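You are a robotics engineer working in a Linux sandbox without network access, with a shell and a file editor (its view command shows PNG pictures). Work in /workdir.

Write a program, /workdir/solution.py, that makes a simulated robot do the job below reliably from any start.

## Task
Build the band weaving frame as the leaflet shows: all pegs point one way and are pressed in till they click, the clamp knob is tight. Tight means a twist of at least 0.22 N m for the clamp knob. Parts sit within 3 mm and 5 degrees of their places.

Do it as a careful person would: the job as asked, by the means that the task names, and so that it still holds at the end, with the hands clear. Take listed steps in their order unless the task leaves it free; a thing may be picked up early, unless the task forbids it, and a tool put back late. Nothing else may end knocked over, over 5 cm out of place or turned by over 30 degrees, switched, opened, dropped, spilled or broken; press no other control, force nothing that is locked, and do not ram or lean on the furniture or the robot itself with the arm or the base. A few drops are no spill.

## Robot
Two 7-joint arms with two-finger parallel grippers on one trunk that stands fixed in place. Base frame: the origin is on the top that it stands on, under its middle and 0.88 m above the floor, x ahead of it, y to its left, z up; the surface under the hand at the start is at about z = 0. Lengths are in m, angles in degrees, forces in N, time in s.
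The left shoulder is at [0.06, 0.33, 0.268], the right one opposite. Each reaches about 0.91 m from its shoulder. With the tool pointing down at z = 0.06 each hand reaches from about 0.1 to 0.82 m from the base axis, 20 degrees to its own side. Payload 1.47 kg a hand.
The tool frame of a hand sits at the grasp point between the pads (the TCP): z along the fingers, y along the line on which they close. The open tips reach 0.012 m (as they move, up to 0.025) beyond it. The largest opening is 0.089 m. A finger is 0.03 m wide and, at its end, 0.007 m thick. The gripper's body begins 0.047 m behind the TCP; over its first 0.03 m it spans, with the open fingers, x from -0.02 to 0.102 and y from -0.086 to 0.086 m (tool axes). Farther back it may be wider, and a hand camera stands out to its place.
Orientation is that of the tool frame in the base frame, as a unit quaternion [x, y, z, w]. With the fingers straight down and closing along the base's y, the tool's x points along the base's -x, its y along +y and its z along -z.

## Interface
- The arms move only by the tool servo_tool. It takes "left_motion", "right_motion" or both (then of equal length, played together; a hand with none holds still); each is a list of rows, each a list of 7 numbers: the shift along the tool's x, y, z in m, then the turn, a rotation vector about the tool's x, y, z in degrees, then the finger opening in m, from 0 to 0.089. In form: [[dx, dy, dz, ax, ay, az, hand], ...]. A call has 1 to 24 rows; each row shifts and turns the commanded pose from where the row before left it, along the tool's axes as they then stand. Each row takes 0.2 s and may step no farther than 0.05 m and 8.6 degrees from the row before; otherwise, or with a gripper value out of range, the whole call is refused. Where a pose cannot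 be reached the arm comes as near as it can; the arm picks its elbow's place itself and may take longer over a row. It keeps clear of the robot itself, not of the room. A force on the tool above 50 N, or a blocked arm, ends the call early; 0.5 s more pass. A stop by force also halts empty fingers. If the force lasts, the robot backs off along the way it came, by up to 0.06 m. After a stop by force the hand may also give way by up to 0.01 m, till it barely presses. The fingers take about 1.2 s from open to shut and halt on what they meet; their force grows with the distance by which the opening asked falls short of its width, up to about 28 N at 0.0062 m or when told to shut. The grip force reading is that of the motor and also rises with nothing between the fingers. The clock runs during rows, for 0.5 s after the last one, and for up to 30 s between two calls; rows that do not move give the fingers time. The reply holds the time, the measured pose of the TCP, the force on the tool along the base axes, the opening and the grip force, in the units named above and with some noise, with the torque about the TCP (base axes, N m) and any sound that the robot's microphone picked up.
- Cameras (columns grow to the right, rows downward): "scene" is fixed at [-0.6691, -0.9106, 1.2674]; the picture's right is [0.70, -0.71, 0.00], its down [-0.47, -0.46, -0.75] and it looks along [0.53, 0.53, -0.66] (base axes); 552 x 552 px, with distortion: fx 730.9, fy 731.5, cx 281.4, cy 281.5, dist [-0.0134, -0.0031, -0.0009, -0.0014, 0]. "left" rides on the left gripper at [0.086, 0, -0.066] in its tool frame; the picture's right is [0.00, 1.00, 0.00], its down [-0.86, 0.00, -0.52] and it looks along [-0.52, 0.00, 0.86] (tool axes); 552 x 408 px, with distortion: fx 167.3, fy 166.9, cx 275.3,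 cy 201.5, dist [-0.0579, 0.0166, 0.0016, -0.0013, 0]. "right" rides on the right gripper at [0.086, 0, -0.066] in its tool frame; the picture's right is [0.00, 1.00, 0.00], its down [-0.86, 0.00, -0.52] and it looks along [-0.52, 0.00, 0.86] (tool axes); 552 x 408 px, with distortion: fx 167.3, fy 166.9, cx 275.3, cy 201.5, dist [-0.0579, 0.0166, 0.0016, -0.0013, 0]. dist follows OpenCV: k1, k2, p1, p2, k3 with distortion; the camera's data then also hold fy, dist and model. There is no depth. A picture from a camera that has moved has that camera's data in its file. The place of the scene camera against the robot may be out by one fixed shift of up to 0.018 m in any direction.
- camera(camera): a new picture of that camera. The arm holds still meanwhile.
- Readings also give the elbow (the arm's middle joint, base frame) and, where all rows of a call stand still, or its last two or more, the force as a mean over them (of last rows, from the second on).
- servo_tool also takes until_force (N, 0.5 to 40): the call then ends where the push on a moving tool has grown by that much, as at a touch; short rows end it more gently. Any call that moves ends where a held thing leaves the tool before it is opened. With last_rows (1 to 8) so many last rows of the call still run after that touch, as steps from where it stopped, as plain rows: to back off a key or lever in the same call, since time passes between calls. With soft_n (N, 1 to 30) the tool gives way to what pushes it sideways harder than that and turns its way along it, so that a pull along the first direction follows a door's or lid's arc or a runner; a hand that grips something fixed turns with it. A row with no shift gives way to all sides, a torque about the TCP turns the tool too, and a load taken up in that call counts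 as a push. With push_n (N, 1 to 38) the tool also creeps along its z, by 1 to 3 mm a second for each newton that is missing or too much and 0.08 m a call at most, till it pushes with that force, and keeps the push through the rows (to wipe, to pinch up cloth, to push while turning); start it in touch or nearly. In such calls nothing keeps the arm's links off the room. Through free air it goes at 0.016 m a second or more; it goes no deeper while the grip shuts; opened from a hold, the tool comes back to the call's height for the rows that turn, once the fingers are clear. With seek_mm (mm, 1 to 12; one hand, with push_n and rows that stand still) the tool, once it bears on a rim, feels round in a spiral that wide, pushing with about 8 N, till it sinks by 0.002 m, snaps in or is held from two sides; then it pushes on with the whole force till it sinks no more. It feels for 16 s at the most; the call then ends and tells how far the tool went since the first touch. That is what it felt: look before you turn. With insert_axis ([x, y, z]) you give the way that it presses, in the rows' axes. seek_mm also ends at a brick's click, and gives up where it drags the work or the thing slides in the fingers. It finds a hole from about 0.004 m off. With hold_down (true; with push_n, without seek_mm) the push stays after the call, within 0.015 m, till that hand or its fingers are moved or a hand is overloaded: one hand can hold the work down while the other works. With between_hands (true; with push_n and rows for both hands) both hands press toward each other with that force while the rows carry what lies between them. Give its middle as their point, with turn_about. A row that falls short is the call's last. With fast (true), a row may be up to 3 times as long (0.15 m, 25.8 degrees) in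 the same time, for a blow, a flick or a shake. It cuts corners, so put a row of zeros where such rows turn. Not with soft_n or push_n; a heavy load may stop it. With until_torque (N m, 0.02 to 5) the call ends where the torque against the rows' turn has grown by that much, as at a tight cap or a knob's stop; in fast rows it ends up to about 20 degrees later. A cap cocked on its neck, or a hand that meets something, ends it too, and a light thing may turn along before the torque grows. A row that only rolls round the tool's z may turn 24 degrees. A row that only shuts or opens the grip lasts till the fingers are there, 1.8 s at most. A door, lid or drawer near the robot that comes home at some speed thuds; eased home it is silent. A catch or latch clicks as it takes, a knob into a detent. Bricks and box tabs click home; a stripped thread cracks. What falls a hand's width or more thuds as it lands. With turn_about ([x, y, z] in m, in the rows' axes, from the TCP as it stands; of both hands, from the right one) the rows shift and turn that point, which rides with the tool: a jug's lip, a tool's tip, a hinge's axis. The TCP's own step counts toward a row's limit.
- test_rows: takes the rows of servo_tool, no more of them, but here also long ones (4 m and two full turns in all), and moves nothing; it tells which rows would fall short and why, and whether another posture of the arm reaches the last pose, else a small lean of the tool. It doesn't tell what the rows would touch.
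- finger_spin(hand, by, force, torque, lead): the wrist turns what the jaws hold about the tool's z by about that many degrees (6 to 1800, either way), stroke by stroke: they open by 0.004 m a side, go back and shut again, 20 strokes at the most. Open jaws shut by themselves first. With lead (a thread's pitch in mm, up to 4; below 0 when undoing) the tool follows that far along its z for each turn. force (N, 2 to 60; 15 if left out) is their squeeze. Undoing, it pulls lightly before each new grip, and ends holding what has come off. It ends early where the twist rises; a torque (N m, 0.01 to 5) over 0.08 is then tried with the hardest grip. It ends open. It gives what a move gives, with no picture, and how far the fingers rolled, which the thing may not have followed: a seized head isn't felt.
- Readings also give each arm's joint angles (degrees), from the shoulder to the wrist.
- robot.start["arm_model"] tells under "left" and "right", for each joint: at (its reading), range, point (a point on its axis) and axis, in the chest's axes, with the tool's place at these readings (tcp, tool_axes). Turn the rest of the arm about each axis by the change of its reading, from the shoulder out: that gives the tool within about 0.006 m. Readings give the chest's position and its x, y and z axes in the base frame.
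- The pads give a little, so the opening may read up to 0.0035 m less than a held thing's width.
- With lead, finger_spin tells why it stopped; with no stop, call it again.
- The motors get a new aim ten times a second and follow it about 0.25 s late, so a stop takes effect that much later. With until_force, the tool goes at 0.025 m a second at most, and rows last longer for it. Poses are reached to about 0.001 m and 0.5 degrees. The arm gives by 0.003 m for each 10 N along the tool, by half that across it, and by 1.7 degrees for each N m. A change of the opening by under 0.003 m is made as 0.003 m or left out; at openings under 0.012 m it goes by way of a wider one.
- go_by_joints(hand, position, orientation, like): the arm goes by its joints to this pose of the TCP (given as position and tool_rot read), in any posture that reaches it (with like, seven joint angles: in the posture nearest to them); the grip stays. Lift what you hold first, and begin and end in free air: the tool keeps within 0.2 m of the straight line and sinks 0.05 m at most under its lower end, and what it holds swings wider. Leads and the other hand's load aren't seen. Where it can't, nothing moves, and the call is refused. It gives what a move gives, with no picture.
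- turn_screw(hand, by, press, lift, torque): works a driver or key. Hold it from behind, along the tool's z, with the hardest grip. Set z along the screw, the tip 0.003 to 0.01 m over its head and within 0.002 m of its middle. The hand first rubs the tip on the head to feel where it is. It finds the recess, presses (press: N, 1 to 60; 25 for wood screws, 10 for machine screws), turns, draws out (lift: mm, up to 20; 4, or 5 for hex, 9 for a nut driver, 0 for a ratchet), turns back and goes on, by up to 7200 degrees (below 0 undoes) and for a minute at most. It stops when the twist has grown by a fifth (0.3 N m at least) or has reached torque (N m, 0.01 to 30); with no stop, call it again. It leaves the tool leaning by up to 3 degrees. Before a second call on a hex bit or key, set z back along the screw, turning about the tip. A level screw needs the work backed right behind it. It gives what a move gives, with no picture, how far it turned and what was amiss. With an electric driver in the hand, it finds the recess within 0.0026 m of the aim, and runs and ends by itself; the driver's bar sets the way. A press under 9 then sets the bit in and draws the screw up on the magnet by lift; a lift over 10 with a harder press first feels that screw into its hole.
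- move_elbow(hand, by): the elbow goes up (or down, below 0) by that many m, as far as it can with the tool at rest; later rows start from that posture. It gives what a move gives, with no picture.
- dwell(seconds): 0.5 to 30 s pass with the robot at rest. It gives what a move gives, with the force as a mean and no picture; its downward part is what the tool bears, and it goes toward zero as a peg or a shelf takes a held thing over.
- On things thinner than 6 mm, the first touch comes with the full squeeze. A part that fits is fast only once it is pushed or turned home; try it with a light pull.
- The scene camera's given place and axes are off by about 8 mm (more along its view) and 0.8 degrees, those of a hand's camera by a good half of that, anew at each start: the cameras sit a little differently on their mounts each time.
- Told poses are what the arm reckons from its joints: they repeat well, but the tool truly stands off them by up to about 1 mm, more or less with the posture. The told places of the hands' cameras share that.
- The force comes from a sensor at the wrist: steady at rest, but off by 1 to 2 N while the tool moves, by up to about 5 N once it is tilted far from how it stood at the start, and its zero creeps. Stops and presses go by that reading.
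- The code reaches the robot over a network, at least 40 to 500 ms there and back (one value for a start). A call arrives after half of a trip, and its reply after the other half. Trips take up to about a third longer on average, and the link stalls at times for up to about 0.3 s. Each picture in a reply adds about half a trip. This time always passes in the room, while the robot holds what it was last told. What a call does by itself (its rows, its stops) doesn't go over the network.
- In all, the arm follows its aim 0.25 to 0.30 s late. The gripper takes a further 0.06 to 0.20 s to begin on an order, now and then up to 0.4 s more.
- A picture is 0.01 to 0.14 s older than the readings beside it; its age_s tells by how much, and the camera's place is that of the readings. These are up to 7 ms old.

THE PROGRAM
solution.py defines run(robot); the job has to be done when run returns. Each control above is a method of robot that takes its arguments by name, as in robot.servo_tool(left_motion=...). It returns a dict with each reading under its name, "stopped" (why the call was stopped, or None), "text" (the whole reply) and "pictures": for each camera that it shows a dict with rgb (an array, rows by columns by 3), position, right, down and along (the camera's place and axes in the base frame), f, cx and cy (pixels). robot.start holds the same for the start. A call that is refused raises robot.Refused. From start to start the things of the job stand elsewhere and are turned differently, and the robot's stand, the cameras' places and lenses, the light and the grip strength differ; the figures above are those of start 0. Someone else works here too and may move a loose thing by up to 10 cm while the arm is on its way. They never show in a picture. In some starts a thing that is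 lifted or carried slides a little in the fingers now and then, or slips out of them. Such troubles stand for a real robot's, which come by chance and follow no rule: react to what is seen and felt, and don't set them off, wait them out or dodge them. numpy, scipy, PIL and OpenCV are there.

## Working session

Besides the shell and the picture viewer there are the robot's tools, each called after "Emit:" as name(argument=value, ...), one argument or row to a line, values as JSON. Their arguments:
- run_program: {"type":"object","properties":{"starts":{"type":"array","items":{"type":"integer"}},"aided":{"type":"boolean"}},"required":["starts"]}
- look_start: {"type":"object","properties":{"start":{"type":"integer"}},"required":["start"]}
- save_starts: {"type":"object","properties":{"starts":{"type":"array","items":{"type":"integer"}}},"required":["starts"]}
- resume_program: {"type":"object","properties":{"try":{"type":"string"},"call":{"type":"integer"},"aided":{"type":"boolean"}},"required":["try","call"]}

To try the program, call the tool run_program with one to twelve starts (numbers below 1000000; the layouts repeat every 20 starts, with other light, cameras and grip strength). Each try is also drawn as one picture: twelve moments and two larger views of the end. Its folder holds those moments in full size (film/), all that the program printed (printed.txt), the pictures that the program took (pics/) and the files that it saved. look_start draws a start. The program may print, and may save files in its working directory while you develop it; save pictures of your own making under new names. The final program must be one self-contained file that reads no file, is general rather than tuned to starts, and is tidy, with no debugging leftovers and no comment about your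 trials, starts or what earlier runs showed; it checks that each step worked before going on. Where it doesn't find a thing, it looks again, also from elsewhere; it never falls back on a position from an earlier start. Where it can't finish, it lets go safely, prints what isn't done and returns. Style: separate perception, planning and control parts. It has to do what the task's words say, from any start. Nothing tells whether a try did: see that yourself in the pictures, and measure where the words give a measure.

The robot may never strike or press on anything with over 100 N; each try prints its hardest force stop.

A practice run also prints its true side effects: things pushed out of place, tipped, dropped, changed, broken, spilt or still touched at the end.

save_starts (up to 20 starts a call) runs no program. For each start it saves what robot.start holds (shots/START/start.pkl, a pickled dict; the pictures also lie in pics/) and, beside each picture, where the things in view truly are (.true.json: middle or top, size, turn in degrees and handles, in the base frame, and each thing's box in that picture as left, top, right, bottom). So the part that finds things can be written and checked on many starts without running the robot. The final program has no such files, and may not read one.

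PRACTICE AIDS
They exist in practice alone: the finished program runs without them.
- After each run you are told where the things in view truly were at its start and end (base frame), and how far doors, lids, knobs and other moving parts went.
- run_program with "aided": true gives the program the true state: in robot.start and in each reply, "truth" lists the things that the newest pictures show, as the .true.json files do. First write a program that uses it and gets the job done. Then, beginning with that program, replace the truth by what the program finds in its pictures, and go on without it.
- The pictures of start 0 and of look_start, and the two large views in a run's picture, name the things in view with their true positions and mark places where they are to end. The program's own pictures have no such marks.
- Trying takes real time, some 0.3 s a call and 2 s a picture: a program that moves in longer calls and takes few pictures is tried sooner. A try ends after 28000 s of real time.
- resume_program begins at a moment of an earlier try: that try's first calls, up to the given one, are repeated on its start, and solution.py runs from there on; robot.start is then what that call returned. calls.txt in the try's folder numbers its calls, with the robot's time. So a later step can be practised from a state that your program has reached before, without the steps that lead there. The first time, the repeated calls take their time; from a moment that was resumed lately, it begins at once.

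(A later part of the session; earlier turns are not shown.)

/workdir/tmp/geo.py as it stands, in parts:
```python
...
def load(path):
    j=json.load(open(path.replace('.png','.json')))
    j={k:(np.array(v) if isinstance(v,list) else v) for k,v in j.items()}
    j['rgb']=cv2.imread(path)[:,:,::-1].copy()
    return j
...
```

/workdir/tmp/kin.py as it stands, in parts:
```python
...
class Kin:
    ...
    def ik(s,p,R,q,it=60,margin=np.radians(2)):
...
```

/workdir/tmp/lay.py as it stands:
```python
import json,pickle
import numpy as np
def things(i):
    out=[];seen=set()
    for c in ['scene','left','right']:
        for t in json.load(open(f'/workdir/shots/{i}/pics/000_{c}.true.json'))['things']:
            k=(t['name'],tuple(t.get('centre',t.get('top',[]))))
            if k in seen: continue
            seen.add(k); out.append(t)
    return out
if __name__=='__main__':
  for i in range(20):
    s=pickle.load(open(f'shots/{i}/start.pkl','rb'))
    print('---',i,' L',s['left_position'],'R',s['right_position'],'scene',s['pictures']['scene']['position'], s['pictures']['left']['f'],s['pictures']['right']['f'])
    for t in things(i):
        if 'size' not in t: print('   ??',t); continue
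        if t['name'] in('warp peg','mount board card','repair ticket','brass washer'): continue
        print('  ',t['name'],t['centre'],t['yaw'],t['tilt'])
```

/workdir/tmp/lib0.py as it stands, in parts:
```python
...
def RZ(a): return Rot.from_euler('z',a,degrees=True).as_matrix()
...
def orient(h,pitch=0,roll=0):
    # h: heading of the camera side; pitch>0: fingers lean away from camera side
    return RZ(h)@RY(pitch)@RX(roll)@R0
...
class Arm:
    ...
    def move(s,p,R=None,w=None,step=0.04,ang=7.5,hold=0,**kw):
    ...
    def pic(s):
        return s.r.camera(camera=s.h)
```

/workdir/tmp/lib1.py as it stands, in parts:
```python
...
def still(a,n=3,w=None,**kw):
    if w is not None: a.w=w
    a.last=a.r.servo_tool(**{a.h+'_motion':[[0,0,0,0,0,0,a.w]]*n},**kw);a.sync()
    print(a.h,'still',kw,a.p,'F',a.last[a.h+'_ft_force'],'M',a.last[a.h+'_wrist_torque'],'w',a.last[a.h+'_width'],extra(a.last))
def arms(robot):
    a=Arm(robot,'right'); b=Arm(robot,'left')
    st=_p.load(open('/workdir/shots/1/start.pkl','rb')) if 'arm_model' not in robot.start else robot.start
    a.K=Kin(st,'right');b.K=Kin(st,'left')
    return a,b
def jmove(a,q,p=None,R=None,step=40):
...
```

Emit:
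resume_program(
  try="runs/010_start1",
  call=99,
  aided=true,
)

```text
start 1: the program ran to its end; ended at 186 s after 17 calls; force stops 0; side effects: inkle tall is still touched; inkle tall peg0 is still touched; picture: runs/011_start1/film.png
truly, at the start (base frame, m): weaving frame base middle [0.28, -0.025, 0.053], turned 82.0 degrees; short frame post middle [0.208, -0.236, 0.01], turned -83.0 degrees; tall frame post middle [0.275, -0.324, 0.01], turned -81.0 degrees; tension block middle [0.314, 0.216, 0.031], turned -89.0 degrees; brass washer middle [0.2, 0.274, 0.019], turned -89.0 degrees; warp peg middle [0.209, 0.425, 0.024], turned -89.0 degrees; dark heddle peg middle [0.209, 0.379, 0.024], turned -89.0 degrees; warp peg middle [0.21, 0.333, 0.024], turned -89.0 degrees; warp peg middle [0.329, 0.427, 0.024], turned -89.0 degrees; warp peg middle [0.329, 0.381, 0.024], turned -89.0 degrees; warp peg middle [0.33, 0.335, 0.024], turned -89.0 degrees; warp peg middle [0.331, 0.289, 0.024], turned -89.0 degrees; clamp knob middle [0.201, 0.204, 0.018], turned -89.0 degrees; weaving frame leaflet middle [0.53, 0.045, 0.133], turned -90.0 degrees; stapler arm middle [0.252, 0.497, 0.041], turned to -0.0 degrees (shut 0.0, open 9.0); mount board card middle [0.45, 0.42, 0.002], turned -90.0 degrees
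truly, at the end (base frame, m): weaving frame base middle [0.3, -0.024, 0.053], turned -91.0 degrees; short frame post middle [0.208, -0.236, 0.01], turned -83.0 degrees; tall frame post middle [0.342, -0.141, 0.139], turned -91.0 degrees; tension block middle [0.314, 0.216, 0.031], turned -89.0 degrees; brass washer middle [0.2, 0.274, 0.019], turned -89.0 degrees; dark heddle peg middle [0.209, 0.379, 0.024], turned -89.0 degrees; warp peg middle [0.21, 0.333, 0.024], turned -89.0 degrees; warp peg middle [0.299, -0.14, 0.086], turned -91.0 degrees; warp peg middle [0.329, 0.381, 0.024], turned -89.0 degrees; warp peg middle [0.33, 0.335, 0.024], turned -89.0 degrees; warp peg middle [0.331, 0.289, 0.024], turned -89.0 degrees; clamp knob middle [0.201, 0.204, 0.018], turned -89.0 degrees; rolled tape measure middle [0.39, -0.25, 0.009], turned 90.0 degrees; button blank middle [0.566, -0.203, 0.009], turned 90.0 degrees; button blank middle [0.567, -0.25, 0.009], turned 90.0 degrees; weaving frame leaflet middle [0.53, 0.045, 0.133], turned -90.0 degrees
truly, parts that move: stapler arm turns from 0 (shut) to 9 (open) degrees: -0 at the start, -0 to -0 on the way, -0 at the end
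[26.2, -3.0, -6.3] [ 0.3707 -0.1556  0.1096] []
[-29.7, 6.0, 5.3] [-0.07, -0.51, 0.28] [ 0.2941 -0.1387  0.099 ] 0.0155 | [28.1, -4.9, -5.5] [ 0.3707 -0.156   0.1098] []
[-29.8, 5.6, 5.4] [-0.03, -0.53, 0.28] [ 0.2941 -0.1387  0.099 ] 0.0155 | [28.1, -4.8, -5.3] [ 0.3707 -0.156   0.1098] []
time_s: 185.9
left_position: [0.2941, -0.1387, 0.099]
left_tool_rot: [0.011, 0.996, 0.0, 0.091]
left_ft_force: [-29.8, 5.6, 5.4]
left_mean force: [-29.64, 5.7, 5.34]
left_wrist_torque: [-0.03, -0.53, 0.28]
left_width: 0.0155
left_grip_force: 27.9
left_joint angles: [55.2, 17.7, 11.6, 118.6, -19.8, 41.3, -100.6]
left_elbow: [0.13, 0.2108, 0.5309]
right_position: [0.3707, -0.156, 0.1098]
right_tool_rot: [0.82, -0.433, -0.325, -0.186]
right_ft_force: [28.1, -4.8, -5.3]
right_mean force: [28.12, -4.83, -5.5]
right_wrist_torque: [0.0, -0.32, -0.23]
right_width: 0.0
right_grip_force: 19.4
right_joint angles: [9.5, 4.5, -2.5, 138.4, 43.2, 67.0, 34.4]
right_elbow: [0.1349, -0.32, 0.556]
left joints allow a turn about the tool's z of: [80.0, -320.0]
right joints allow a turn about the tool's z of: [140.0, -210.0]
chest position: [-0.0001, -0.0001, 0.2679]
chest axes: [[1.0, 0.0, 0.0], [0.0, 1.0, 0.0], [0.0, 0.0, 1.0]]
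{'name': 'weaving frame base', 'centre': [0.3, -0.024, 0.053], 'size': [0.32, 0.13, 0.106], 'yaw': -91.0, 'tilt': 0, 'foot_top_z': [0.0, 0.106]}
{'name': 'tall frame post', 'centre': [0.342, -0.141, 0.139], 'size': [0.036, 0.215, 0.02], 'yaw': -91.0, 'tilt': 89, 'foot_top_z': [0.031, 0.247]}
{'name': 'warp peg', 'centre': [0.209, 0.425, 0.024], 'size': [0.016, 0.016, 0.094], 'yaw': -89.0, 'tilt': 90, 'foot_top_z': [0.015, 0.033]}
{'name': 'dark heddle peg', 'centre': [0.209, 0.379, 0.024], 'size': [0.016, 0.016, 0.094], 'yaw': -89.0, 'tilt': 90, 'foot_top_z': [0.015, 0.033]}
{'name': 'warp peg', 'centre': [0.21, 0.333, 0.024], 'size': [0.016, 0.016, 0.094], 'yaw': -89.0, 'tilt': 90, 'foot_top_z': [0.015, 0.033]}
{'name': 'warp peg', 'centre': [0.299, -0.14, 0.086], 'size': [0.016, 0.016, 0.094], 'yaw': -91.0, 'tilt': 90, 'foot_top_z': [0.077, 0.095]}
{'name': 'warp peg', 'centre': [0.329, 0.381, 0.024], 'size': [0.016, 0.016, 0.094], 'yaw': -89.0, 'tilt': 90, 'foot_top_z': [0.015, 0.033]}
{'name': 'warp peg', 'centre': [0.33, 0.335, 0.024], 'size': [0.016, 0.016, 0.094], 'yaw': -89.0, 'tilt': 90, 'foot_top_z': [0.015, 0.033]}
{'name': 'warp peg', 'centre': [0.331, 0.289, 0.024], 'size': [0.016, 0.016, 0.094], 'yaw': -89.0, 'tilt': 90, 'foot_top_z': [0.015, 0.033]}
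```

```bash
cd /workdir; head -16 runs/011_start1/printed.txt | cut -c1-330
```

```text
left still {} [ 0.2914 -0.1363  0.0984] F [-12.3, 3.0, 1.5] M [0.02, 0.12, 0.13] w 0.0155 []
[-13.5, 3.2, 1.2] [-0.01, 0.08, 0.14] [ 0.292  -0.1363  0.0985] 0.0155 | [11.1, -3.0, -1.0] [ 0.3732 -0.1527  0.1081] []
[-15.0, 4.1, 2.4] [0.01, -0.01, 0.2] [ 0.2918 -0.1363  0.0983] 0.0155 | [12.7, -2.6, -2.2] [ 0.373  -0.1527  0.1082] []
[-16.7, 4.5, 3.1] [0.02, -0.09, 0.24] [ 0.2921 -0.1366  0.0982] 0.0155 | [14.7, -1.3, -3.2] [ 0.373  -0.1531  0.1083] []
[-17.9, 4.1, 1.5] [-0.07, -0.14, 0.19] [ 0.2922 -0.1365  0.0984] 0.0155 | [16.0, -1.8, -4.0] [ 0.3731 -0.1531  0.1084] []
[-19.8, 4.9, 3.7] [-0.03, -0.17, 0.23] [ 0.2925 -0.1368  0.0983] 0.0155 | [18.3, -2.2, -4.6] [ 0.373  -0.1535  0.1086] []
[-20.9, 5.4, 3.9] [0.01, -0.27, 0.27] [ 0.2925 -0.137   0.0982] 0.0155 | [20.2, -1.4, -3.3] [ 0.3728 -0.1537  0.1087] []
[-18.7, 3.5, 2.4] [-0.14, -0.31, 0.16] [ 0.2947 -0.1374  0.0985] 0.0155 | [20.2, -3.3, -2.8] [ 0.372  -0.1541  0.109 ] ['heard: snap']
[-21.4, 4.7, 3.8] [0.0, -0.34, 0.24] [ 0.2944 -0.1377  0.0987] 0.0155 | [21.0, -3.2, -3.8] [ 0.3717 -0.1543  0.1091] []
[-22.7, 4.1, 3.7] [-0.03, -0.4, 0.24] [ 0.2944 -0.1376  0.0987] 0.0155 | [21.7, -2.4, -4.2] [ 0.3716 -0.1543  0.1091] []
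[-24.7, 4.7, 3.8] [-0.01, -0.42, 0.24] [ 0.2939 -0.1377  0.0986] 0.0155 | [23.6, -3.0, -4.9] [ 0.3711 -0.1546  0.1093] []
[-27.2, 6.0, 5.2] [-0.02, -0.43, 0.3] [ 0.2938 -0.1378  0.0987] 0.0155 | [25.3, -3.6, -5.8] [ 0.371  -0.1548  0.1094] []
[-27.2, 5.2, 4.9] [-0.01, -0.48, 0.25] [ 0.294  -0.1383  0.0989] 0.0155 | [26.2, -3.0, -6.3] [ 0.3707 -0.1556  0.1096] []
[-29.7, 6.0, 5.3] [-0.07, -0.51, 0.28] [ 0.2941 -0.1387  0.099 ] 0.0155 | [28.1, -4.9, -5.5] [ 0.3707 -0.156   0.1098] []
[-29.8, 5.6, 5.4] [-0.03, -0.53, 0.28] [ 0.2941 -0.1387  0.099 ] 0.0155 | [28.1, -4.8, -5.3] [ 0.3707 -0.156   0.1098] []
time_s: 185.9
```

```bash
cd /workdir
cat > tmp/exp.py <<'EOF'
def show(r,*names):
    for t in r['truth']:
        if any(n in t['name'] for n in names): print('   ',t)
def run(robot):
    a,b=arms(robot)
    jmove(a,a.q,[0.25,-0.3,0.42],a.R)
    R=orient(1)
    hole=np.array([0.27,0.309,0])
    jmove(b,[-30,-20,0,120,0,80,0],[0.345,0.216,0.16],R)
    r=b.pic();show(r,'block','base','knob','washer')
    b.move([0.345,0.216,0.09],R,w=0.06,hold=2);b.pic()
    b.move([0.345,0.216,0.052],R,step=0.01,hold=2);b.pic()
    still(b,6,w=0.0)
    b.move([0.345,0.216,0.17],R,step=0.02,hold=2);r=b.pic();show(r,'block','base')
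    b.move([0.342,0.105,0.16],orient(0),step=0.02,hold=2);r=b.pic();show(r,'block','base')
    robot.camera(camera='scene')
EOF
cat tmp/kin.py tmp/lib0.py tmp/lib1.py tmp/exp.py > solution.py; python3 - <<'EOF'
import sys; sys.path.insert(0,'tmp')
from lay import *
for t in things(1): print(t)
EOF
cat tmp/m3.py | head -80
```

```text
{'name': 'weaving frame base', 'centre': [0.28, -0.025, 0.053], 'size': [0.32, 0.13, 0.106], 'yaw': 82.0, 'tilt': 0, 'foot_top_z': [0.0, 0.106], 'box': [289, 229, 451, 390]}
{'name': 'short frame post', 'centre': [0.208, -0.236, 0.01], 'size': [0.036, 0.18, 0.02], 'yaw': -83.0, 'tilt': 0, 'foot_top_z': [0.0, 0.02], 'box': [403, 359, 466, 452]}
{'name': 'tall frame post', 'centre': [0.275, -0.324, 0.01], 'size': [0.036, 0.215, 0.02], 'yaw': -81.0, 'tilt': 0, 'foot_top_z': [0.0, 0.02], 'box': [459, 352, 520, 464]}
{'name': 'tension block', 'centre': [0.314, 0.216, 0.031], 'size': [0.036, 0.116, 0.038], 'yaw': -89.0, 'tilt': 0, 'foot_top_z': [0.012, 0.05], 'box': [263, 190, 310, 241]}
{'name': 'brass washer', 'centre': [0.2, 0.274, 0.019], 'size': [0.026, 0.026, 0.003], 'yaw': -89.0, 'tilt': 0, 'foot_top_z': [0.017, 0.02], 'box': [220, 238, 233, 250]}
{'name': 'warp peg', 'centre': [0.209, 0.425, 0.024], 'size': [0.016, 0.016, 0.094], 'yaw': -89.0, 'tilt': 90, 'foot_top_z': [0.015, 0.033], 'box': [181, 179, 191, 189]}
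{'name': 'dark heddle peg', 'centre': [0.209, 0.379, 0.024], 'size': [0.016, 0.016, 0.094], 'yaw': -89.0, 'tilt': 90, 'foot_top_z': [0.015, 0.033], 'box': [194, 191, 208, 207]}
{'name': 'warp peg', 'centre': [0.21, 0.333, 0.024], 'size': [0.016, 0.016, 0.094], 'yaw': -89.0, 'tilt': 90, 'foot_top_z': [0.015, 0.033], 'box': [202, 204, 224, 234]}
{'name': 'warp peg', 'centre': [0.329, 0.427, 0.024], 'size': [0.016, 0.016, 0.094], 'yaw': -89.0, 'tilt': 90, 'foot_top_z': [0.015, 0.033], 'box': [194, 139, 228, 175]}
{'name': 'warp peg', 'centre': [0.329, 0.381, 0.024], 'size': [0.016, 0.016, 0.094], 'yaw': -89.0, 'tilt': 90, 'foot_top_z': [0.015, 0.033], 'box': [211, 151, 245, 187]}
{'name': 'warp peg', 'centre': [0.33, 0.335, 0.024], 'size': [0.016, 0.016, 0.094], 'yaw': -89.0, 'tilt': 90, 'foot_top_z': [0.015, 0.033], 'box': [228, 164, 262, 199]}
{'name': 'warp peg', 'centre': [0.331, 0.289, 0.024], 'size': [0.016, 0.016, 0.094], 'yaw': -89.0, 'tilt': 90, 'foot_top_z': [0.015, 0.033], 'box': [245, 175, 278, 212]}
{'name': 'clamp knob', 'centre': [0.201, 0.204, 0.018], 'size': [0.034, 0.034, 0.02], 'yaw': -89.0, 'tilt': 0, 'foot_top_z': [0.008, 0.028], 'box': [244, 255, 262, 273]}
{'name': 'weaving frame leaflet', 'centre': [0.53, 0.045, 0.133], 'size': [0.42, 0.193, 0.265], 'yaw': -90.0, 'tilt': 0, 'foot_top_z': [0.0, 0.265], 'box': [305, 42, 540, 293]}
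{'name': 'stapler arm', 'centre': [0.252, 0.497, 0.041], 'handles': [[0.211, 0.503, 0.056]], 'moves': 'turns', 'axis': [-0.14, -0.99, 0.0], 'pivot': [0.309, 0.489, 0.024], 'now': -0.0, 'shut_open': [0.0, 9.0], 'box': [136, 135, 191, 183]}
{'name': 'mount board card', 'centre': [0.45, 0.42, 0.002], 'size': [0.1, 0.11, 0.003], 'yaw': -90.0, 'tilt': 0, 'foot_top_z': [0.0, 0.003], 'box': [218, 97, 285, 156]}
from m2 import *
import pickle
p=pickle.load(open('p2.pkl','rb')); p.update(TY=0.108,gy=0.077,gpl=0.09)
p=fit(cams[:11],model,p,cal+'ox oy oyaw pz pr tr tl pl y0 y1 TX TY bz kx ky kr kz kh wx wy wr wz wh gx gy gw gl gt gb gh gpz gpr'.split(),ranges=(4,3,2,2))
pickle.dump(p,open('p3.pkl','wb'))
def crop(f,x,y,s=50):
    im=cv2.imread(f'/workdir/runs/004_start1/pics/{f}.png').astype(np.float32)
    im=(255*(im/255)**0.65).astype(np.uint8)
    return cv2.resize(im[y-s:y+s,x-s:x+s][::-1,::-1],(400,400),interpolation=cv2.INTER_CUBIC)
from mont import mont
mont([crop('073_left',228,195),crop('078_left',320,205),crop('024_right',80,100,70),crop('078_left',108,152,35),crop('083_left',222,215,25),crop('086_left',288,220,35),crop('078_left',165,205,30),crop('069_left',430,177,25)],'a.png',4,rot=False)
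```

```bash
cd /workdir/tmp; cat m2.py; python3 -c "
import pickle
p=pickle.load(open('p3.pkl','rb'));print({k:round(float(v),4) for k,v in p.items()})"; cat m1.py | head -50
```

```text
from meas import *
fs=sorted(glob.glob('/workdir/runs/004_start1/pics/*_left.png'))[1:13]
cams=[load(f) for f in fs]
p=dict(cx=0,cy=0,cz=0,rx=0,ry=0,rz=0,ox=0.269,oy=0.310,oyaw=-89,pz=0.0245,pr=0.008,tr=0.006,tl=0.014,pl=0.094,y0=0.06,y1=-0.06,x0=-0.116,dx=0.046,
 bx=0.113,by=0.075,bz=0.008,kx=0.107,ky=-0.067,kr=0.017,kz=0.028,kh=0.004,kz0=0.016,wx=0.037,wy=-0.069,wr=0.013,wz=0.020,wh=0.0045,
 gx=0.0935,gy=0.0785,gw=0.018,gl=0.026,gt=0.05,gb=0.012,gi=0.0195,gu=0.03,gh=0.0045,gpz=0.035,gpr=0.008,gpl=0.09,TX=0.14,TY=0.115)
def model(p,c):
    eye=c['position'];R=RZ(p['oyaw']);t=np.array([p['ox'],p['oy'],0]);el=R.T@(eye-t)
    es=[];b=[]
    for y,n in((p['y0'],4),(p['y1'],3)):
        for k in range(n):
            x=p['x0']+k*p['dx'];z=p['pz'];h=p['pl']/2;s=y+h-p['tl']
            es+=sil((x,y-h,z),(x,s,z),p['pr'],el)+sil((x,s,z),(x,y+h,z),p['tr'],el,3)
            for yy,r,sg in((y-h,p['pr'],-1),(s,p['pr'],1),(y+h,p['tr'],1)):
                P,T=circ((x,yy,z),(0,1,0),r,12);ok=((P-[x,yy,z])*(el-P)).sum(1)>0
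                es.append((P,T)) if 0 else None
                m=np.where(ok,0,1)[:,None]*np.array([0,0,-1.0]); es.append((P+m*(p.get('hide',1)),T))
    b.append(((-2,-2,-2),(2,2,0.0)))
    es+=[circ((p['wx'],p['wy'],p['wz']),(0,0,1),p['wr']),circ((p['wx'],p['wy'],p['wz']),(0,0,1),p['wh'],8)]
    es+=[circ((p['kx'],p['ky'],p['kz']),(0,0,1),p['kr']),circ((p['kx'],p['ky'],p['kz']),(0,0,1),p['kh'],8)]
    g=((p['gx']-p['gw'],p['gy']-p['gl'],p['gb']),(p['gx']+p['gw'],p['gy']+p['gl'],p['gt']))
    b.append(g);es+=boxe(*g,n=6)+[circ((p['gx'],p['gy'],p['gt']),(0,0,1),p['gh'],8)]
    es+=sil((p['gx'],p['gy']-p['gl'],p['gpz']),(p['gx'],p['gy']-p['gpl'],p['gpz']),p['gpr'],el)
    es+=rect(-p['TX'],p['TX'],-p['TY'],p['TY'],p['bz'],14)
    return place(es,b,R,t,eye)
cal=['cx','cy','cz','rx','ry','rz']
if __name__=='__main__':
  p=fit(cams,model,p,cal,ranges=(8,6,4),draw='/workdir/tmp/b.png',show=(2,5,6,7))
  import pickle;pickle.dump(p,open('/workdir/tmp/p2.pkl','wb'))
{'cx': -0.0, 'cy': 0.0017, 'cz': -0.0049, 'rx': 0.0097, 'ry': -0.0006, 'rz': -0.0029, 'ox': 0.2689, 'oy': 0.3097, 'oyaw': -88.9457, 'pz': 0.0253, 'pr': 0.0079, 'tr': 0.0059, 'tl': 0.0137, 'pl': 0.0925, 'y0': 0.0613, 'y1': -0.0577, 'x0': -0.116, 'dx': 0.046, 'bx': 0.113, 'by': 0.075, 'bz': 0.0084, 'kx': 0.1043, 'ky': -0.0697, 'kr': 0.0162, 'kz': 0.0294, 'kh': 0.0039, 'kz0': 0.016, 'wx': 0.0345, 'wy': -0.0695, 'wr': 0.0121, 'wz': 0.0214, 'wh': 0.0045, 'gx': 0.0944, 'gy': 0.0752, 'gw': 0.0178, 'gl': 0.0263, 'gt': 0.0511, 'gb': 0.0139, 'gi': 0.0195, 'gu': 0.03, 'gh': 0.0045, 'gpz': 0.0397, 'gpr': 0.0078, 'gpl': 0.09, 'TX': 0.139, 'TY': 0.1099}
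from meas import *
cams=[load(f) for f in sorted(glob.glob('/workdir/runs/004_start1/pics/*_right.png'))[1:]]
p=dict(cx=0,cy=0,cz=0,rx=0,ry=0,rz=0,bx=0.28,by=-0.025,byaw=82,z0=0,th=0.02,H=0.06,r0=0.022,r1=0.061,m1=-0.02,m2=0.115,mw=0.0185,md=0.0105,my=0.0415,sx=-0.125,sr=0.004,st=0.106,L=0.16,W=0.065,
 sx_=0.208,sy_=-0.236,syaw=-83,tx_=0.275,ty_=-0.324,tyaw=-81,hr=0.0065,s0=-0.035,s1=0.015,s2=0.065,t0=-0.055,t1=-0.01,t2=0.035,t3=0.085)
def model(p,c):
    eye=c['position'];R=RZ(p['byaw']);t=np.array([p['bx'],p['by'],p['z0']]);el=R.T@(eye-t)
    L,W=p['L'],p['W']
    b=[((-L,-W,0),(L,W,p['th'])),((-L,p['r0'],0),(L,p['r1'],p['H']))]
    es=boxe(*b[0],n=14)+boxe((-L,p['r0'],p['th']),b[1][1],n=14)
    for m in(p['m1'],p['m2']): es+=rect(m-p['mw'],m+p['mw'],p['my']-p['md'],p['my']+p['md'],p['H'],5)
    es+=sil((p['sx'],p['my'],p['H']),(p['sx'],p['my'],p['st']),p['sr'],el)+[circ((p['sx'],p['my'],p['st']),(0,0,1),p['sr'],8)]
    o=place(es,b,R,t,eye)
    if p.get('posts'):
      for k,hl,hs in(('s',0.09,'012'),('t',0.1075,'0123')):
        b=[((-0.018,-hl,0),(0.018,hl,0.02))]
        es=boxe(*b[0])+[circ((0,p[k+h],0.02),(0,0,1),p['hr']) for h in hs]
        o+=place(es,b,RZ(p[k+'yaw']),np.array([p[k+'x_'],p[k+'y_'],p['z0']]),eye)
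    return o
cal=['cx','cy','cz','rx','ry','rz']
p.update(cx=0.0005,cy=-0.0006,cz=0.0033,rx=0.0037,ry=-0.0088,th=0.0213,H=0.062,r0=0.023,my=0.042,s0=-0.03,s1=0.02,s2=0.07,t0=-0.05,t1=-0.005,t2=0.04,t3=0.085)
p=fit(cams,model,p,cal+'bx by byaw th H r0 r1 m1 m2 mw md my sx sr st L W'.split(),ranges=(3,2))
p['posts']=1
p=fit(cams,model,p,'sx_ sy_ syaw tx_ ty_ tyaw hr s0 s1 s2 t0 t1 t2 t3'.split(),ranges=(5,4,3,2),draw='/workdir/tmp/a.png',show=(7,9,15,16))
import pickle;pickle.dump(p,open('/workdir/tmp/p1.pkl','wb'))
```

```bash
cd /workdir; cat > tmp/exp.py <<'EOF'
def show(r,*names):
    for t in r['truth']:
        if any(n in t['name'] for n in names): print('   ',t)
def run(robot):
    a,b=arms(robot)
    jmove(a,a.q,[0.25,-0.3,0.42],a.R)
    R=orient(1);h=np.array([0.3458,0.2167,0])
    jmove(b,[-30,-20,0,120,0,80,0],h+[0,0,0.16],R)
    r=b.pic();show(r,'block','base','knob','washer')
    b.move(h+[0,0,0.09],R,w=0.06,hold=2);b.pic()
    b.move(h+[0,0,0.052],R,step=0.01,hold=2);b.pic()
    still(b,6,w=0.0)
    b.move(h+[0,0,0.18],R,step=0.02,hold=2);r=b.pic();show(r,'block','base')
    t=[t for t in r['truth'] if 'base' in t['name']][0]
    s=np.array(t['centre'])+RZ(t['yaw'])@[-0.125,0.042,0];s[2]=0
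    R=orient(t['yaw']+90)
    b.move(s+[0,0,0.16],R,step=0.02,hold=2);r=b.pic();show(r,'block','base')
    robot.camera(camera='scene')
    b.move(s+[0,0,0.08],R,step=0.004,until_force=5);still(b);r=b.pic();show(r,'block','base')
EOF
cat tmp/kin.py tmp/lib0.py tmp/lib1.py tmp/exp.py > solution.py
```

```text
(no output)
```

Emit:
resume_program(
  try="runs/008_start1",
  call=50,
  aided=true,
)

```text
start 1: the program ran to its end; ended at 114 s after 16 calls; force stops 0; side effects: inkle block is still touched; picture: runs/012_start1/film.png
truly, at the start (base frame, m): weaving frame base middle [0.28, -0.025, 0.053], turned 82.0 degrees; short frame post middle [0.208, -0.236, 0.01], turned -83.0 degrees; tall frame post middle [0.275, -0.324, 0.01], turned -81.0 degrees; tension block middle [0.314, 0.216, 0.031], turned -89.0 degrees; brass washer middle [0.2, 0.274, 0.019], turned -89.0 degrees; warp peg middle [0.209, 0.425, 0.024], turned -89.0 degrees; dark heddle peg middle [0.209, 0.379, 0.024], turned -89.0 degrees; warp peg middle [0.21, 0.333, 0.024], turned -89.0 degrees; warp peg middle [0.329, 0.427, 0.024], turned -89.0 degrees; warp peg middle [0.329, 0.381, 0.024], turned -89.0 degrees; warp peg middle [0.33, 0.335, 0.024], turned -89.0 degrees; warp peg middle [0.331, 0.289, 0.024], turned -89.0 degrees; clamp knob middle [0.201, 0.204, 0.018], turned -89.0 degrees; weaving frame leaflet middle [0.53, 0.045, 0.133], turned -90.0 degrees; stapler arm middle [0.252, 0.497, 0.041], turned to -0.0 degrees (shut 0.0, open 9.0); mount board card middle [0.45, 0.42, 0.002], turned -90.0 degrees
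truly, at the end (base frame, m): weaving frame base middle [0.298, -0.02, 0.053], turned -91.0 degrees; short frame post middle [0.208, -0.236, 0.01], turned -83.0 degrees; tall frame post middle [0.338, -0.136, 0.137], turned -91.0 degrees; tension block middle [0.309, 0.104, 0.111], turned -91.0 degrees; brass washer middle [0.2, 0.274, 0.019], turned -89.0 degrees; warp peg middle [0.209, 0.425, 0.024], turned -89.0 degrees; dark heddle peg middle [0.209, 0.379, 0.024], turned -89.0 degrees; warp peg middle [0.21, 0.333, 0.024], turned -89.0 degrees; warp peg middle [0.329, 0.427, 0.024], turned -89.0 degrees; warp peg middle [0.329, 0.381, 0.024], turned -89.0 degrees; warp peg middle [0.33, 0.335, 0.024], turned -89.0 degrees; warp peg middle [0.331, 0.289, 0.024], turned -89.0 degrees; clamp knob middle [0.201, 0.204, 0.018], turned -89.0 degrees; weaving frame leaflet middle [0.53, 0.045, 0.133], turned -90.0 degrees; weaving frame board middle [0.269, 0.31, 0.013], turned -89.0 degrees; paste pot middle [0.51, 0.3, 0.015], turned -90.0 degrees
truly, parts that move: stapler arm turns from 0 (shut) to 9 (open) degrees: -0 at the start, -0 to -0 on the way, -0 at the end
 'weaving frame base', 'centre': [0.298, -0.021, 0.053], 'size': [0.32, 0.13, 0.106], 'yaw': -91.0, 'tilt': 0, 'foot_top_z': [0.0, 0.106]}
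    {'name': 'tension block', 'centre': [0.314, 0.216, 0.031], 'size': [0.036, 0.116, 0.038], 'yaw': -89.0, 'tilt': 0, 'foot_top_z': [0.012, 0.05]}
    {'name': 'brass washer', 'centre': [0.2, 0.274, 0.019], 'size': [0.026, 0.026, 0.003], 'yaw': -89.0, 'tilt': 0, 'foot_top_z': [0.017, 0.02]}
    {'name': 'clamp knob', 'centre': [0.201, 0.204, 0.018], 'size': [0.034, 0.034, 0.02], 'yaw': -89.0, 'tilt': 0, 'foot_top_z': [0.008, 0.028]}
left -> [0.3458 0.2167 0.09  ] err [-0.1 -0.3  0.1] 0.37 stop None [-7.0, -19.9, 31.1, 159.9, 16.8, 38.3, 10.1] F [-0.2, -0.1, 0.6] w 0.06
left -> [0.3458 0.2167 0.052 ] err [ 0.2 -0.2 -0.5] 0.52 stop None [-9.7, -10.8, 34.0, 161.2, 12.6, 28.7, 14.0] F [-0.1, 0.2, 0.6] w 0.06
left still {} [0.346  0.2166 0.0517] F [-0.1, 0.4, 1.0] M [-0.01, -0.01, 0.0] w 0.036 []
left -> [0.3458 0.2167 0.18  ] err [ 0.1  0.  -0.1] 0.35 stop None [-6.5, -33.0, 26.7, 152.2, 16.5, 58.7, 8.7] F [-0.2, 0.1, 0.0] w 0.036
    {'name': 'weaving frame base', 'centre': [0.298, -0.021, 0.053], 'size': [0.32, 0.13, 0.106], 'yaw': -91.0, 'tilt': 0, 'foot_top_z': [0.0, 0.106]}
    {'name': 'tension block', 'centre': [0.313, 0.216, 0.159], 'size': [0.036, 0.116, 0.038], 'yaw': -89.0, 'tilt': 1, 'foot_top_z': [0.139, 0.179]}
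left -> [0.3422 0.1032 0.16  ] err [-0.7 -0.2  0.2] 0.33 stop None [-3.1, -20.8, 40.9, 144.7, 17.1, 52.3, 24.2] F [-0.1, 0.0, 0.2] w 0.036
    {'name': 'weaving frame base', 'centre': [0.298, -0.021, 0.053], 'size': [0.32, 0.13, 0.106], 'yaw': -91.0, 'tilt': 0, 'foot_top_z': [0.0, 0.106]}
    {'name': 'tension block', 'centre': [0.309, 0.104, 0.139], 'size': [0.036, 0.116, 0.038], 'yaw': -91.0, 'tilt': 1, 'foot_top_z': [0.12, 0.159]}
left -> [0.3422 0.1032 0.08  ] err [-0.8  0.5 51.1] 0.26 stop stopped in row 10 (left hand): the force on the tool changed by as much as was asked; the commanded pose now lies on the row's line, as far along as the tool got [-3.9, -16.9, 42.8, 147.2, 15.9, 46.3, 25.6] F [0.0, -0.1, 0.0] w 0.036
left still {} [0.3416 0.1036 0.131 ] F [0.5, -0.5, 0.1] M [0.05, 0.01, 0.0] w 0.036 []
    {'name': 'weaving frame base', 'centre': [0.298, -0.02, 0.053], 'size': [0.32, 0.13, 0.106], 'yaw': -91.0, 'tilt': 0, 'foot_top_z': [0.0, 0.106]}
    {'name': 'tension block', 'centre': [0.309, 0.104, 0.111], 'size': [0.036, 0.116, 0.038], 'yaw': -91.0, 'tilt': 0, 'foot_top_z': [0.091, 0.13]}
```

```bash
cd /workdir; ls runs/012_start1/pics; python3 tmp/mont.py tmp/a.png 3 $(ls runs/012_start1/pics/*.png | tail -7 | head -7); cat tmp/mont.py
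```

```text
069_left.json
069_left.png
072_left.json
072_left.png
074_left.json
074_left.png
078_left.json
078_left.png
080_left.json
080_left.png
081_scene.json
081_scene.png
084_left.json
084_left.png
import sys,glob,cv2,numpy as np
def mont(fs,out,cols=3,scale=1.0,rot=True):
    ims=[]
    for f in fs:
        im=cv2.imread(f) if isinstance(f,str) else f
        if rot and im.shape[0]==408: im=im[::-1,::-1].copy()
        if scale!=1: im=cv2.resize(im,None,fx=scale,fy=scale,interpolation=cv2.INTER_CUBIC)
        if isinstance(f,str): cv2.putText(im,f.split('/')[-1][:-4],(5,18),0,0.6,(0,255,255),2)
        ims.append(im)
    H=max(i.shape[0] for i in ims);W=max(i.shape[1] for i in ims)
    rows=(len(ims)+cols-1)//cols
    M=np.zeros((rows*H,cols*W,3),np.uint8)
    for k,im in enumerate(ims): M[k//cols*H:k//cols*H+im.shape[0],k%cols*W:k%cols*W+im.shape[1]]=im
    cv2.imwrite(out,M)
if __name__=='__main__':
    mont(sys.argv[3:],sys.argv[1],int(sys.argv[2]),rot=False)
```

View /workdir/tmp/a.png

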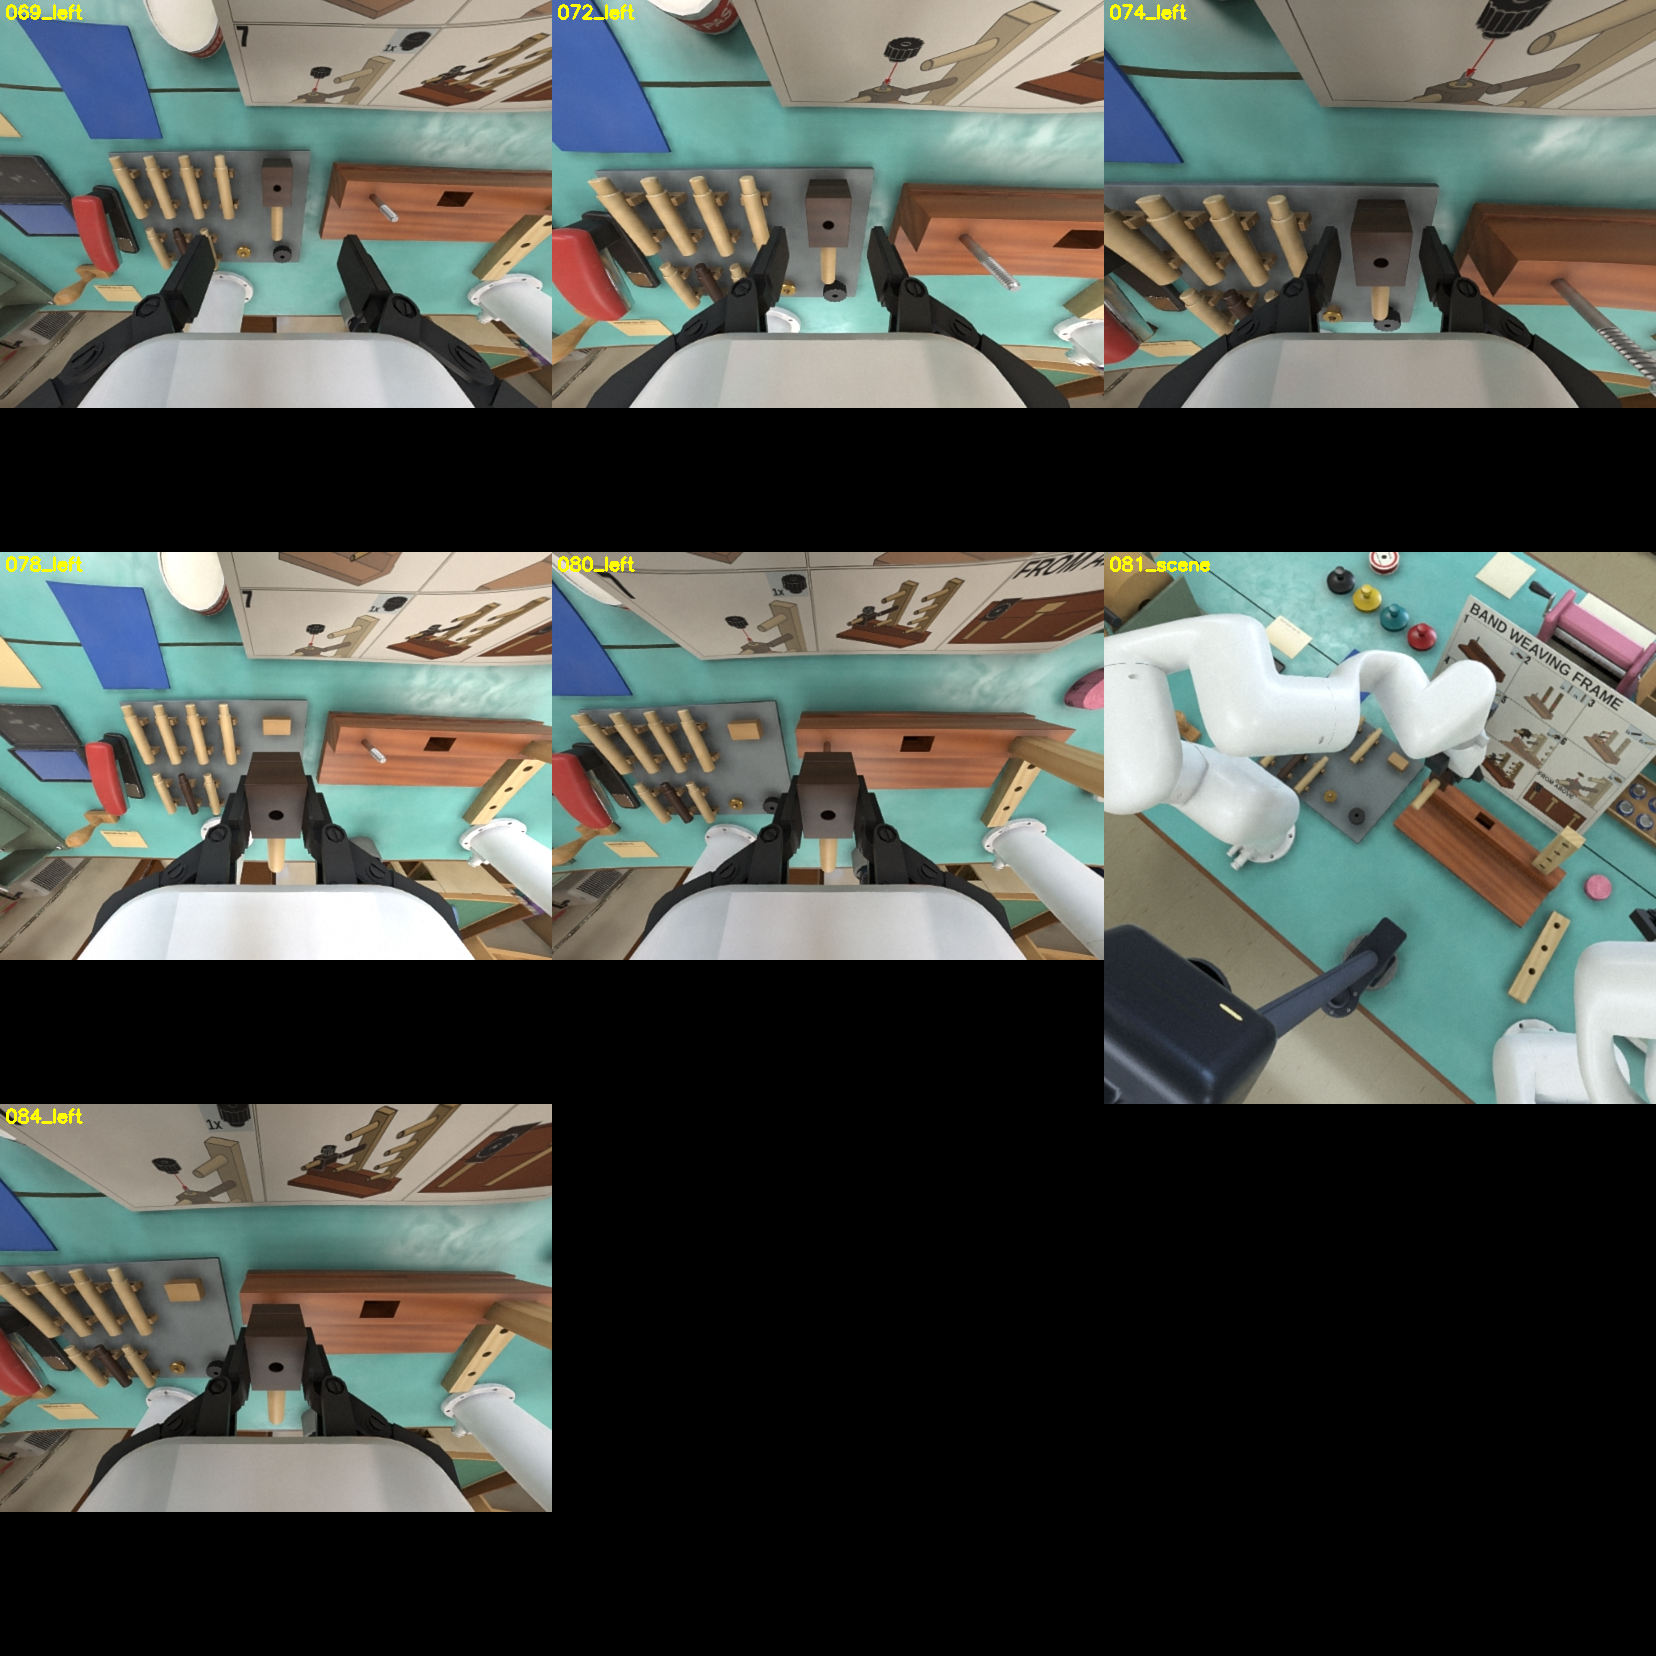

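```bash
cd /workdir; tail -4 runs/012_start1/calls.txt; cat > tmp/exp.py <<'EOF'
def show(r,*names):
    for t in r['truth']:
        if any(n in t['name'] for n in names): print('   ',t)
def run(robot):
    a,b=arms(robot);b.w=0
    s=b.p.copy();s[2]=0;R=b.R
    b.move(s+[0,0,0.125],R,step=0.002,until_force=8);still(b)
    if b.p[2]>0.127: still(b,3,push_n=8,seek_mm=4)
    s=b.p.copy();s[2]=0
    b.move(s+[0,0,0.08],R,step=0.004,until_force=8);still(b);r=b.pic();show(r,'block','base')
    still(b,4,w=0.05);b.move(s+[0,0,0.16],hold=2);r=b.pic();show(r,'block','base')
    # washer
    w=np.array([0.2689,0.3097,0])+RZ(-88.95)@[0.0345,-0.0695,0];print(w)
    k=np.array([0.2689,0.3097,0])+RZ(-88.95)@[0.1043,-0.0697,0];print(k)
    rng=np.random.default_rng(0)
    for name,p in (('w',w+[0,0,0.038]),('k',k+[0,0,0.04])):
      for arm in (a,b):
        for h in range(-180,180,30):
            q,ok=arm.K.ik(p,orient(h),rng.uniform(arm.K.lim[:,0],arm.K.lim[:,1],(200,7)),margin=np.radians(3))
            if ok.any():
                q=q[ok];q=q[np.argmin(abs(q[:,[0,2,4]]).sum(1))]
                print(name,arm.h,h,ok.sum(),np.degrees(q).round())
EOF
cat tmp/kin.py tmp/lib0.py tmp/lib1.py tmp/exp.py > solution.py
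```

```text
63 110.5 s camera
64 113.0 s servo_tool
65 114.1 s servo_tool
66 114.2 s camera
```

Emit:
resume_program(
  try="runs/012_start1",
  call=65,
  aided=true,
)

```text
start 1: the program ran to its end; ended at 124 s after 8 calls; force stops 0; side effects: none; picture: runs/013_start1/film.png
truly, at the start (base frame, m): weaving frame base middle [0.28, -0.025, 0.053], turned 82.0 degrees; short frame post middle [0.208, -0.236, 0.01], turned -83.0 degrees; tall frame post middle [0.275, -0.324, 0.01], turned -81.0 degrees; tension block middle [0.314, 0.216, 0.031], turned -89.0 degrees; brass washer middle [0.2, 0.274, 0.019], turned -89.0 degrees; warp peg middle [0.209, 0.425, 0.024], turned -89.0 degrees; dark heddle peg middle [0.209, 0.379, 0.024], turned -89.0 degrees; warp peg middle [0.21, 0.333, 0.024], turned -89.0 degrees; warp peg middle [0.329, 0.427, 0.024], turned -89.0 degrees; warp peg middle [0.329, 0.381, 0.024], turned -89.0 degrees; warp peg middle [0.33, 0.335, 0.024], turned -89.0 degrees; warp peg middle [0.331, 0.289, 0.024], turned -89.0 degrees; clamp knob middle [0.201, 0.204, 0.018], turned -89.0 degrees; weaving frame leaflet middle [0.53, 0.045, 0.133], turned -90.0 degrees; stapler arm middle [0.252, 0.497, 0.041], turned to -0.0 degrees (shut 0.0, open 9.0); mount board card middle [0.45, 0.42, 0.002], turned -90.0 degrees
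truly, at the end (base frame, m): weaving frame base middle [0.298, -0.02, 0.053], turned -91.0 degrees; short frame post middle [0.208, -0.236, 0.01], turned -83.0 degrees; tall frame post middle [0.338, -0.136, 0.137], turned -91.0 degrees; tension block middle [0.309, 0.104, 0.066], turned -91.0 degrees; brass washer middle [0.2, 0.274, 0.019], turned -89.0 degrees; warp peg middle [0.209, 0.425, 0.024], turned -89.0 degrees; dark heddle peg middle [0.209, 0.379, 0.024], turned -89.0 degrees; warp peg middle [0.21, 0.333, 0.024], turned -89.0 degrees; warp peg middle [0.329, 0.427, 0.024], turned -89.0 degrees; warp peg middle [0.329, 0.381, 0.024], turned -89.0 degrees; warp peg middle [0.33, 0.335, 0.024], turned -89.0 degrees; warp peg middle [0.331, 0.289, 0.024], turned -89.0 degrees; clamp knob middle [0.201, 0.204, 0.018], turned -89.0 degrees; weaving frame leaflet middle [0.53, 0.045, 0.133], turned -90.0 degrees; weaving frame board middle [0.269, 0.31, 0.013], turned -89.0 degrees; paste pot middle [0.51, 0.3, 0.015], turned -90.0 degrees
truly, parts that move: stapler arm turns from 0 (shut) to 9 (open) degrees: -0 at the start, -0 to -0 on the way, -0 at the end
 89.   -1.   49. -133.]
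w right -120 91 [  70.   42.    9.   89.   -8.   49. -159.]
w right -90 86 [ 72.  42.   7.  89.  -6.  49. 170.]
w right -60 61 [ 75.  42.   2.  89.  -2.  49. 138.]
w right -30 69 [ 69.  42.  10.  89.  -9.  49. 112.]
w right 0 77 [76. 42.  1. 89. -1. 49. 78.]
w right 30 68 [71. 42.  8. 89. -7. 49. 51.]
w right 60 79 [72. 42.  7. 89. -6. 49. 20.]
w right 90 85 [ 74.  42.   4.  89.  -4.  49. -11.]
w right 120 81 [ 76.  42.   1.  89.  -1.  49. -43.]
w right 150 89 [ 73.  42.   5.  89.  -5.  49. -70.]
w left -180 39 [  -6.   -8.   24.  163. -172.  -24.   10.]
w left -150 50 [  -6.   -8.   24.  163. -172.  -24.   40.]
w left -120 35 [ -16.   -9.   32.  163. -169.  -25.   66.]
w left -90 49 [  -6.   -8.   24.  163. -172.  -24.  100.]
w left -60 32 [ -26.  -10.   41.  164. -164.  -25.  119.]
w left -30 34 [  -6.   -8.   24.  163. -172.  -24.  160.]
w left 0 39 [  -6.   -8.   24.  163. -172.  -24. -170.]
w left 30 36 [  -6.   -8.   24.  163. -172.  -24. -140.]
w left 60 54 [  -6.   -8.   24.  163. -172.  -24. -110.]
w left 90 26 [  -6.   -8.   24.  163. -172.  -24.  -80.]
w left 120 38 [  -6.   -8.   24.  163. -172.  -24.  -50.]
w left 150 46 [  -6.   -8.   24.  163. -172.  -24.  -20.]
k right -180 95 [  72.   30.    4.  109.   -3.   41. -103.]
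k right -150 100 [  64.   31.   12.  108.   -9.   41. -129.]
k right -120 121 [  75.   30.   -0.  109.    0.   41. -165.]
k right -90 122 [ 67.  31.   9. 109.  -7.  41. 170.]
k right -60 104 [ 74.  30.   2. 109.  -1.  41. 136.]
k right -30 102 [ 64.  31.  12. 109.  -9.  41. 112.]
k right 0 103 [ 72.  30.   3. 109.  -2.  41.  77.]
k right 30 92 [ 78.  30.  -3. 109.   3.  41.  43.]
k right 60 111 [ 68.  31.   8. 109.  -6.  41.  19.]
k right 90 92 [ 69.  30.   7. 109.  -5.  41. -11.]
k right 120 101 [ 75.  30.   0. 109.  -0.  41. -45.]
k right 150 94 [ 74.  30.   1. 109.  -1.  41. -74.]
k left -180 81 [-33.  91.  95. 168.  95. -92. 135.]
k left -150 97 [  -6.  -77.   78.  178.   77.   77. -154.]
k left -120 97 [  -7.  -85.   81.  178.   80.   85. -125.]
k left -90 114 [ -7. -85.  81. 178.  80.  85. -95.]
k left -60 107 [ -7. -85.  80. 178.  80.  85. -65.]
k left -30 86 [ -7. -83.  80. 178.  80.  83. -35.]
k left 0 105 [ -7. -84.  80. 178.  80.  85.  -5.]
k left 30 89 [ -7. -85.  81. 178.  80.  85.  25.]
k left 60 83 [ -7. -85.  81. 178.  80.  85.  55.]
k left 90 73 [ -7. -85.  81. 178.  80.  85.  85.]
k left 120 106 [ -7. -84.  80. 178.  80.  84. 115.]
k left 150 106 [ -7. -84.  80. 178.  80.  84. 145.]
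```

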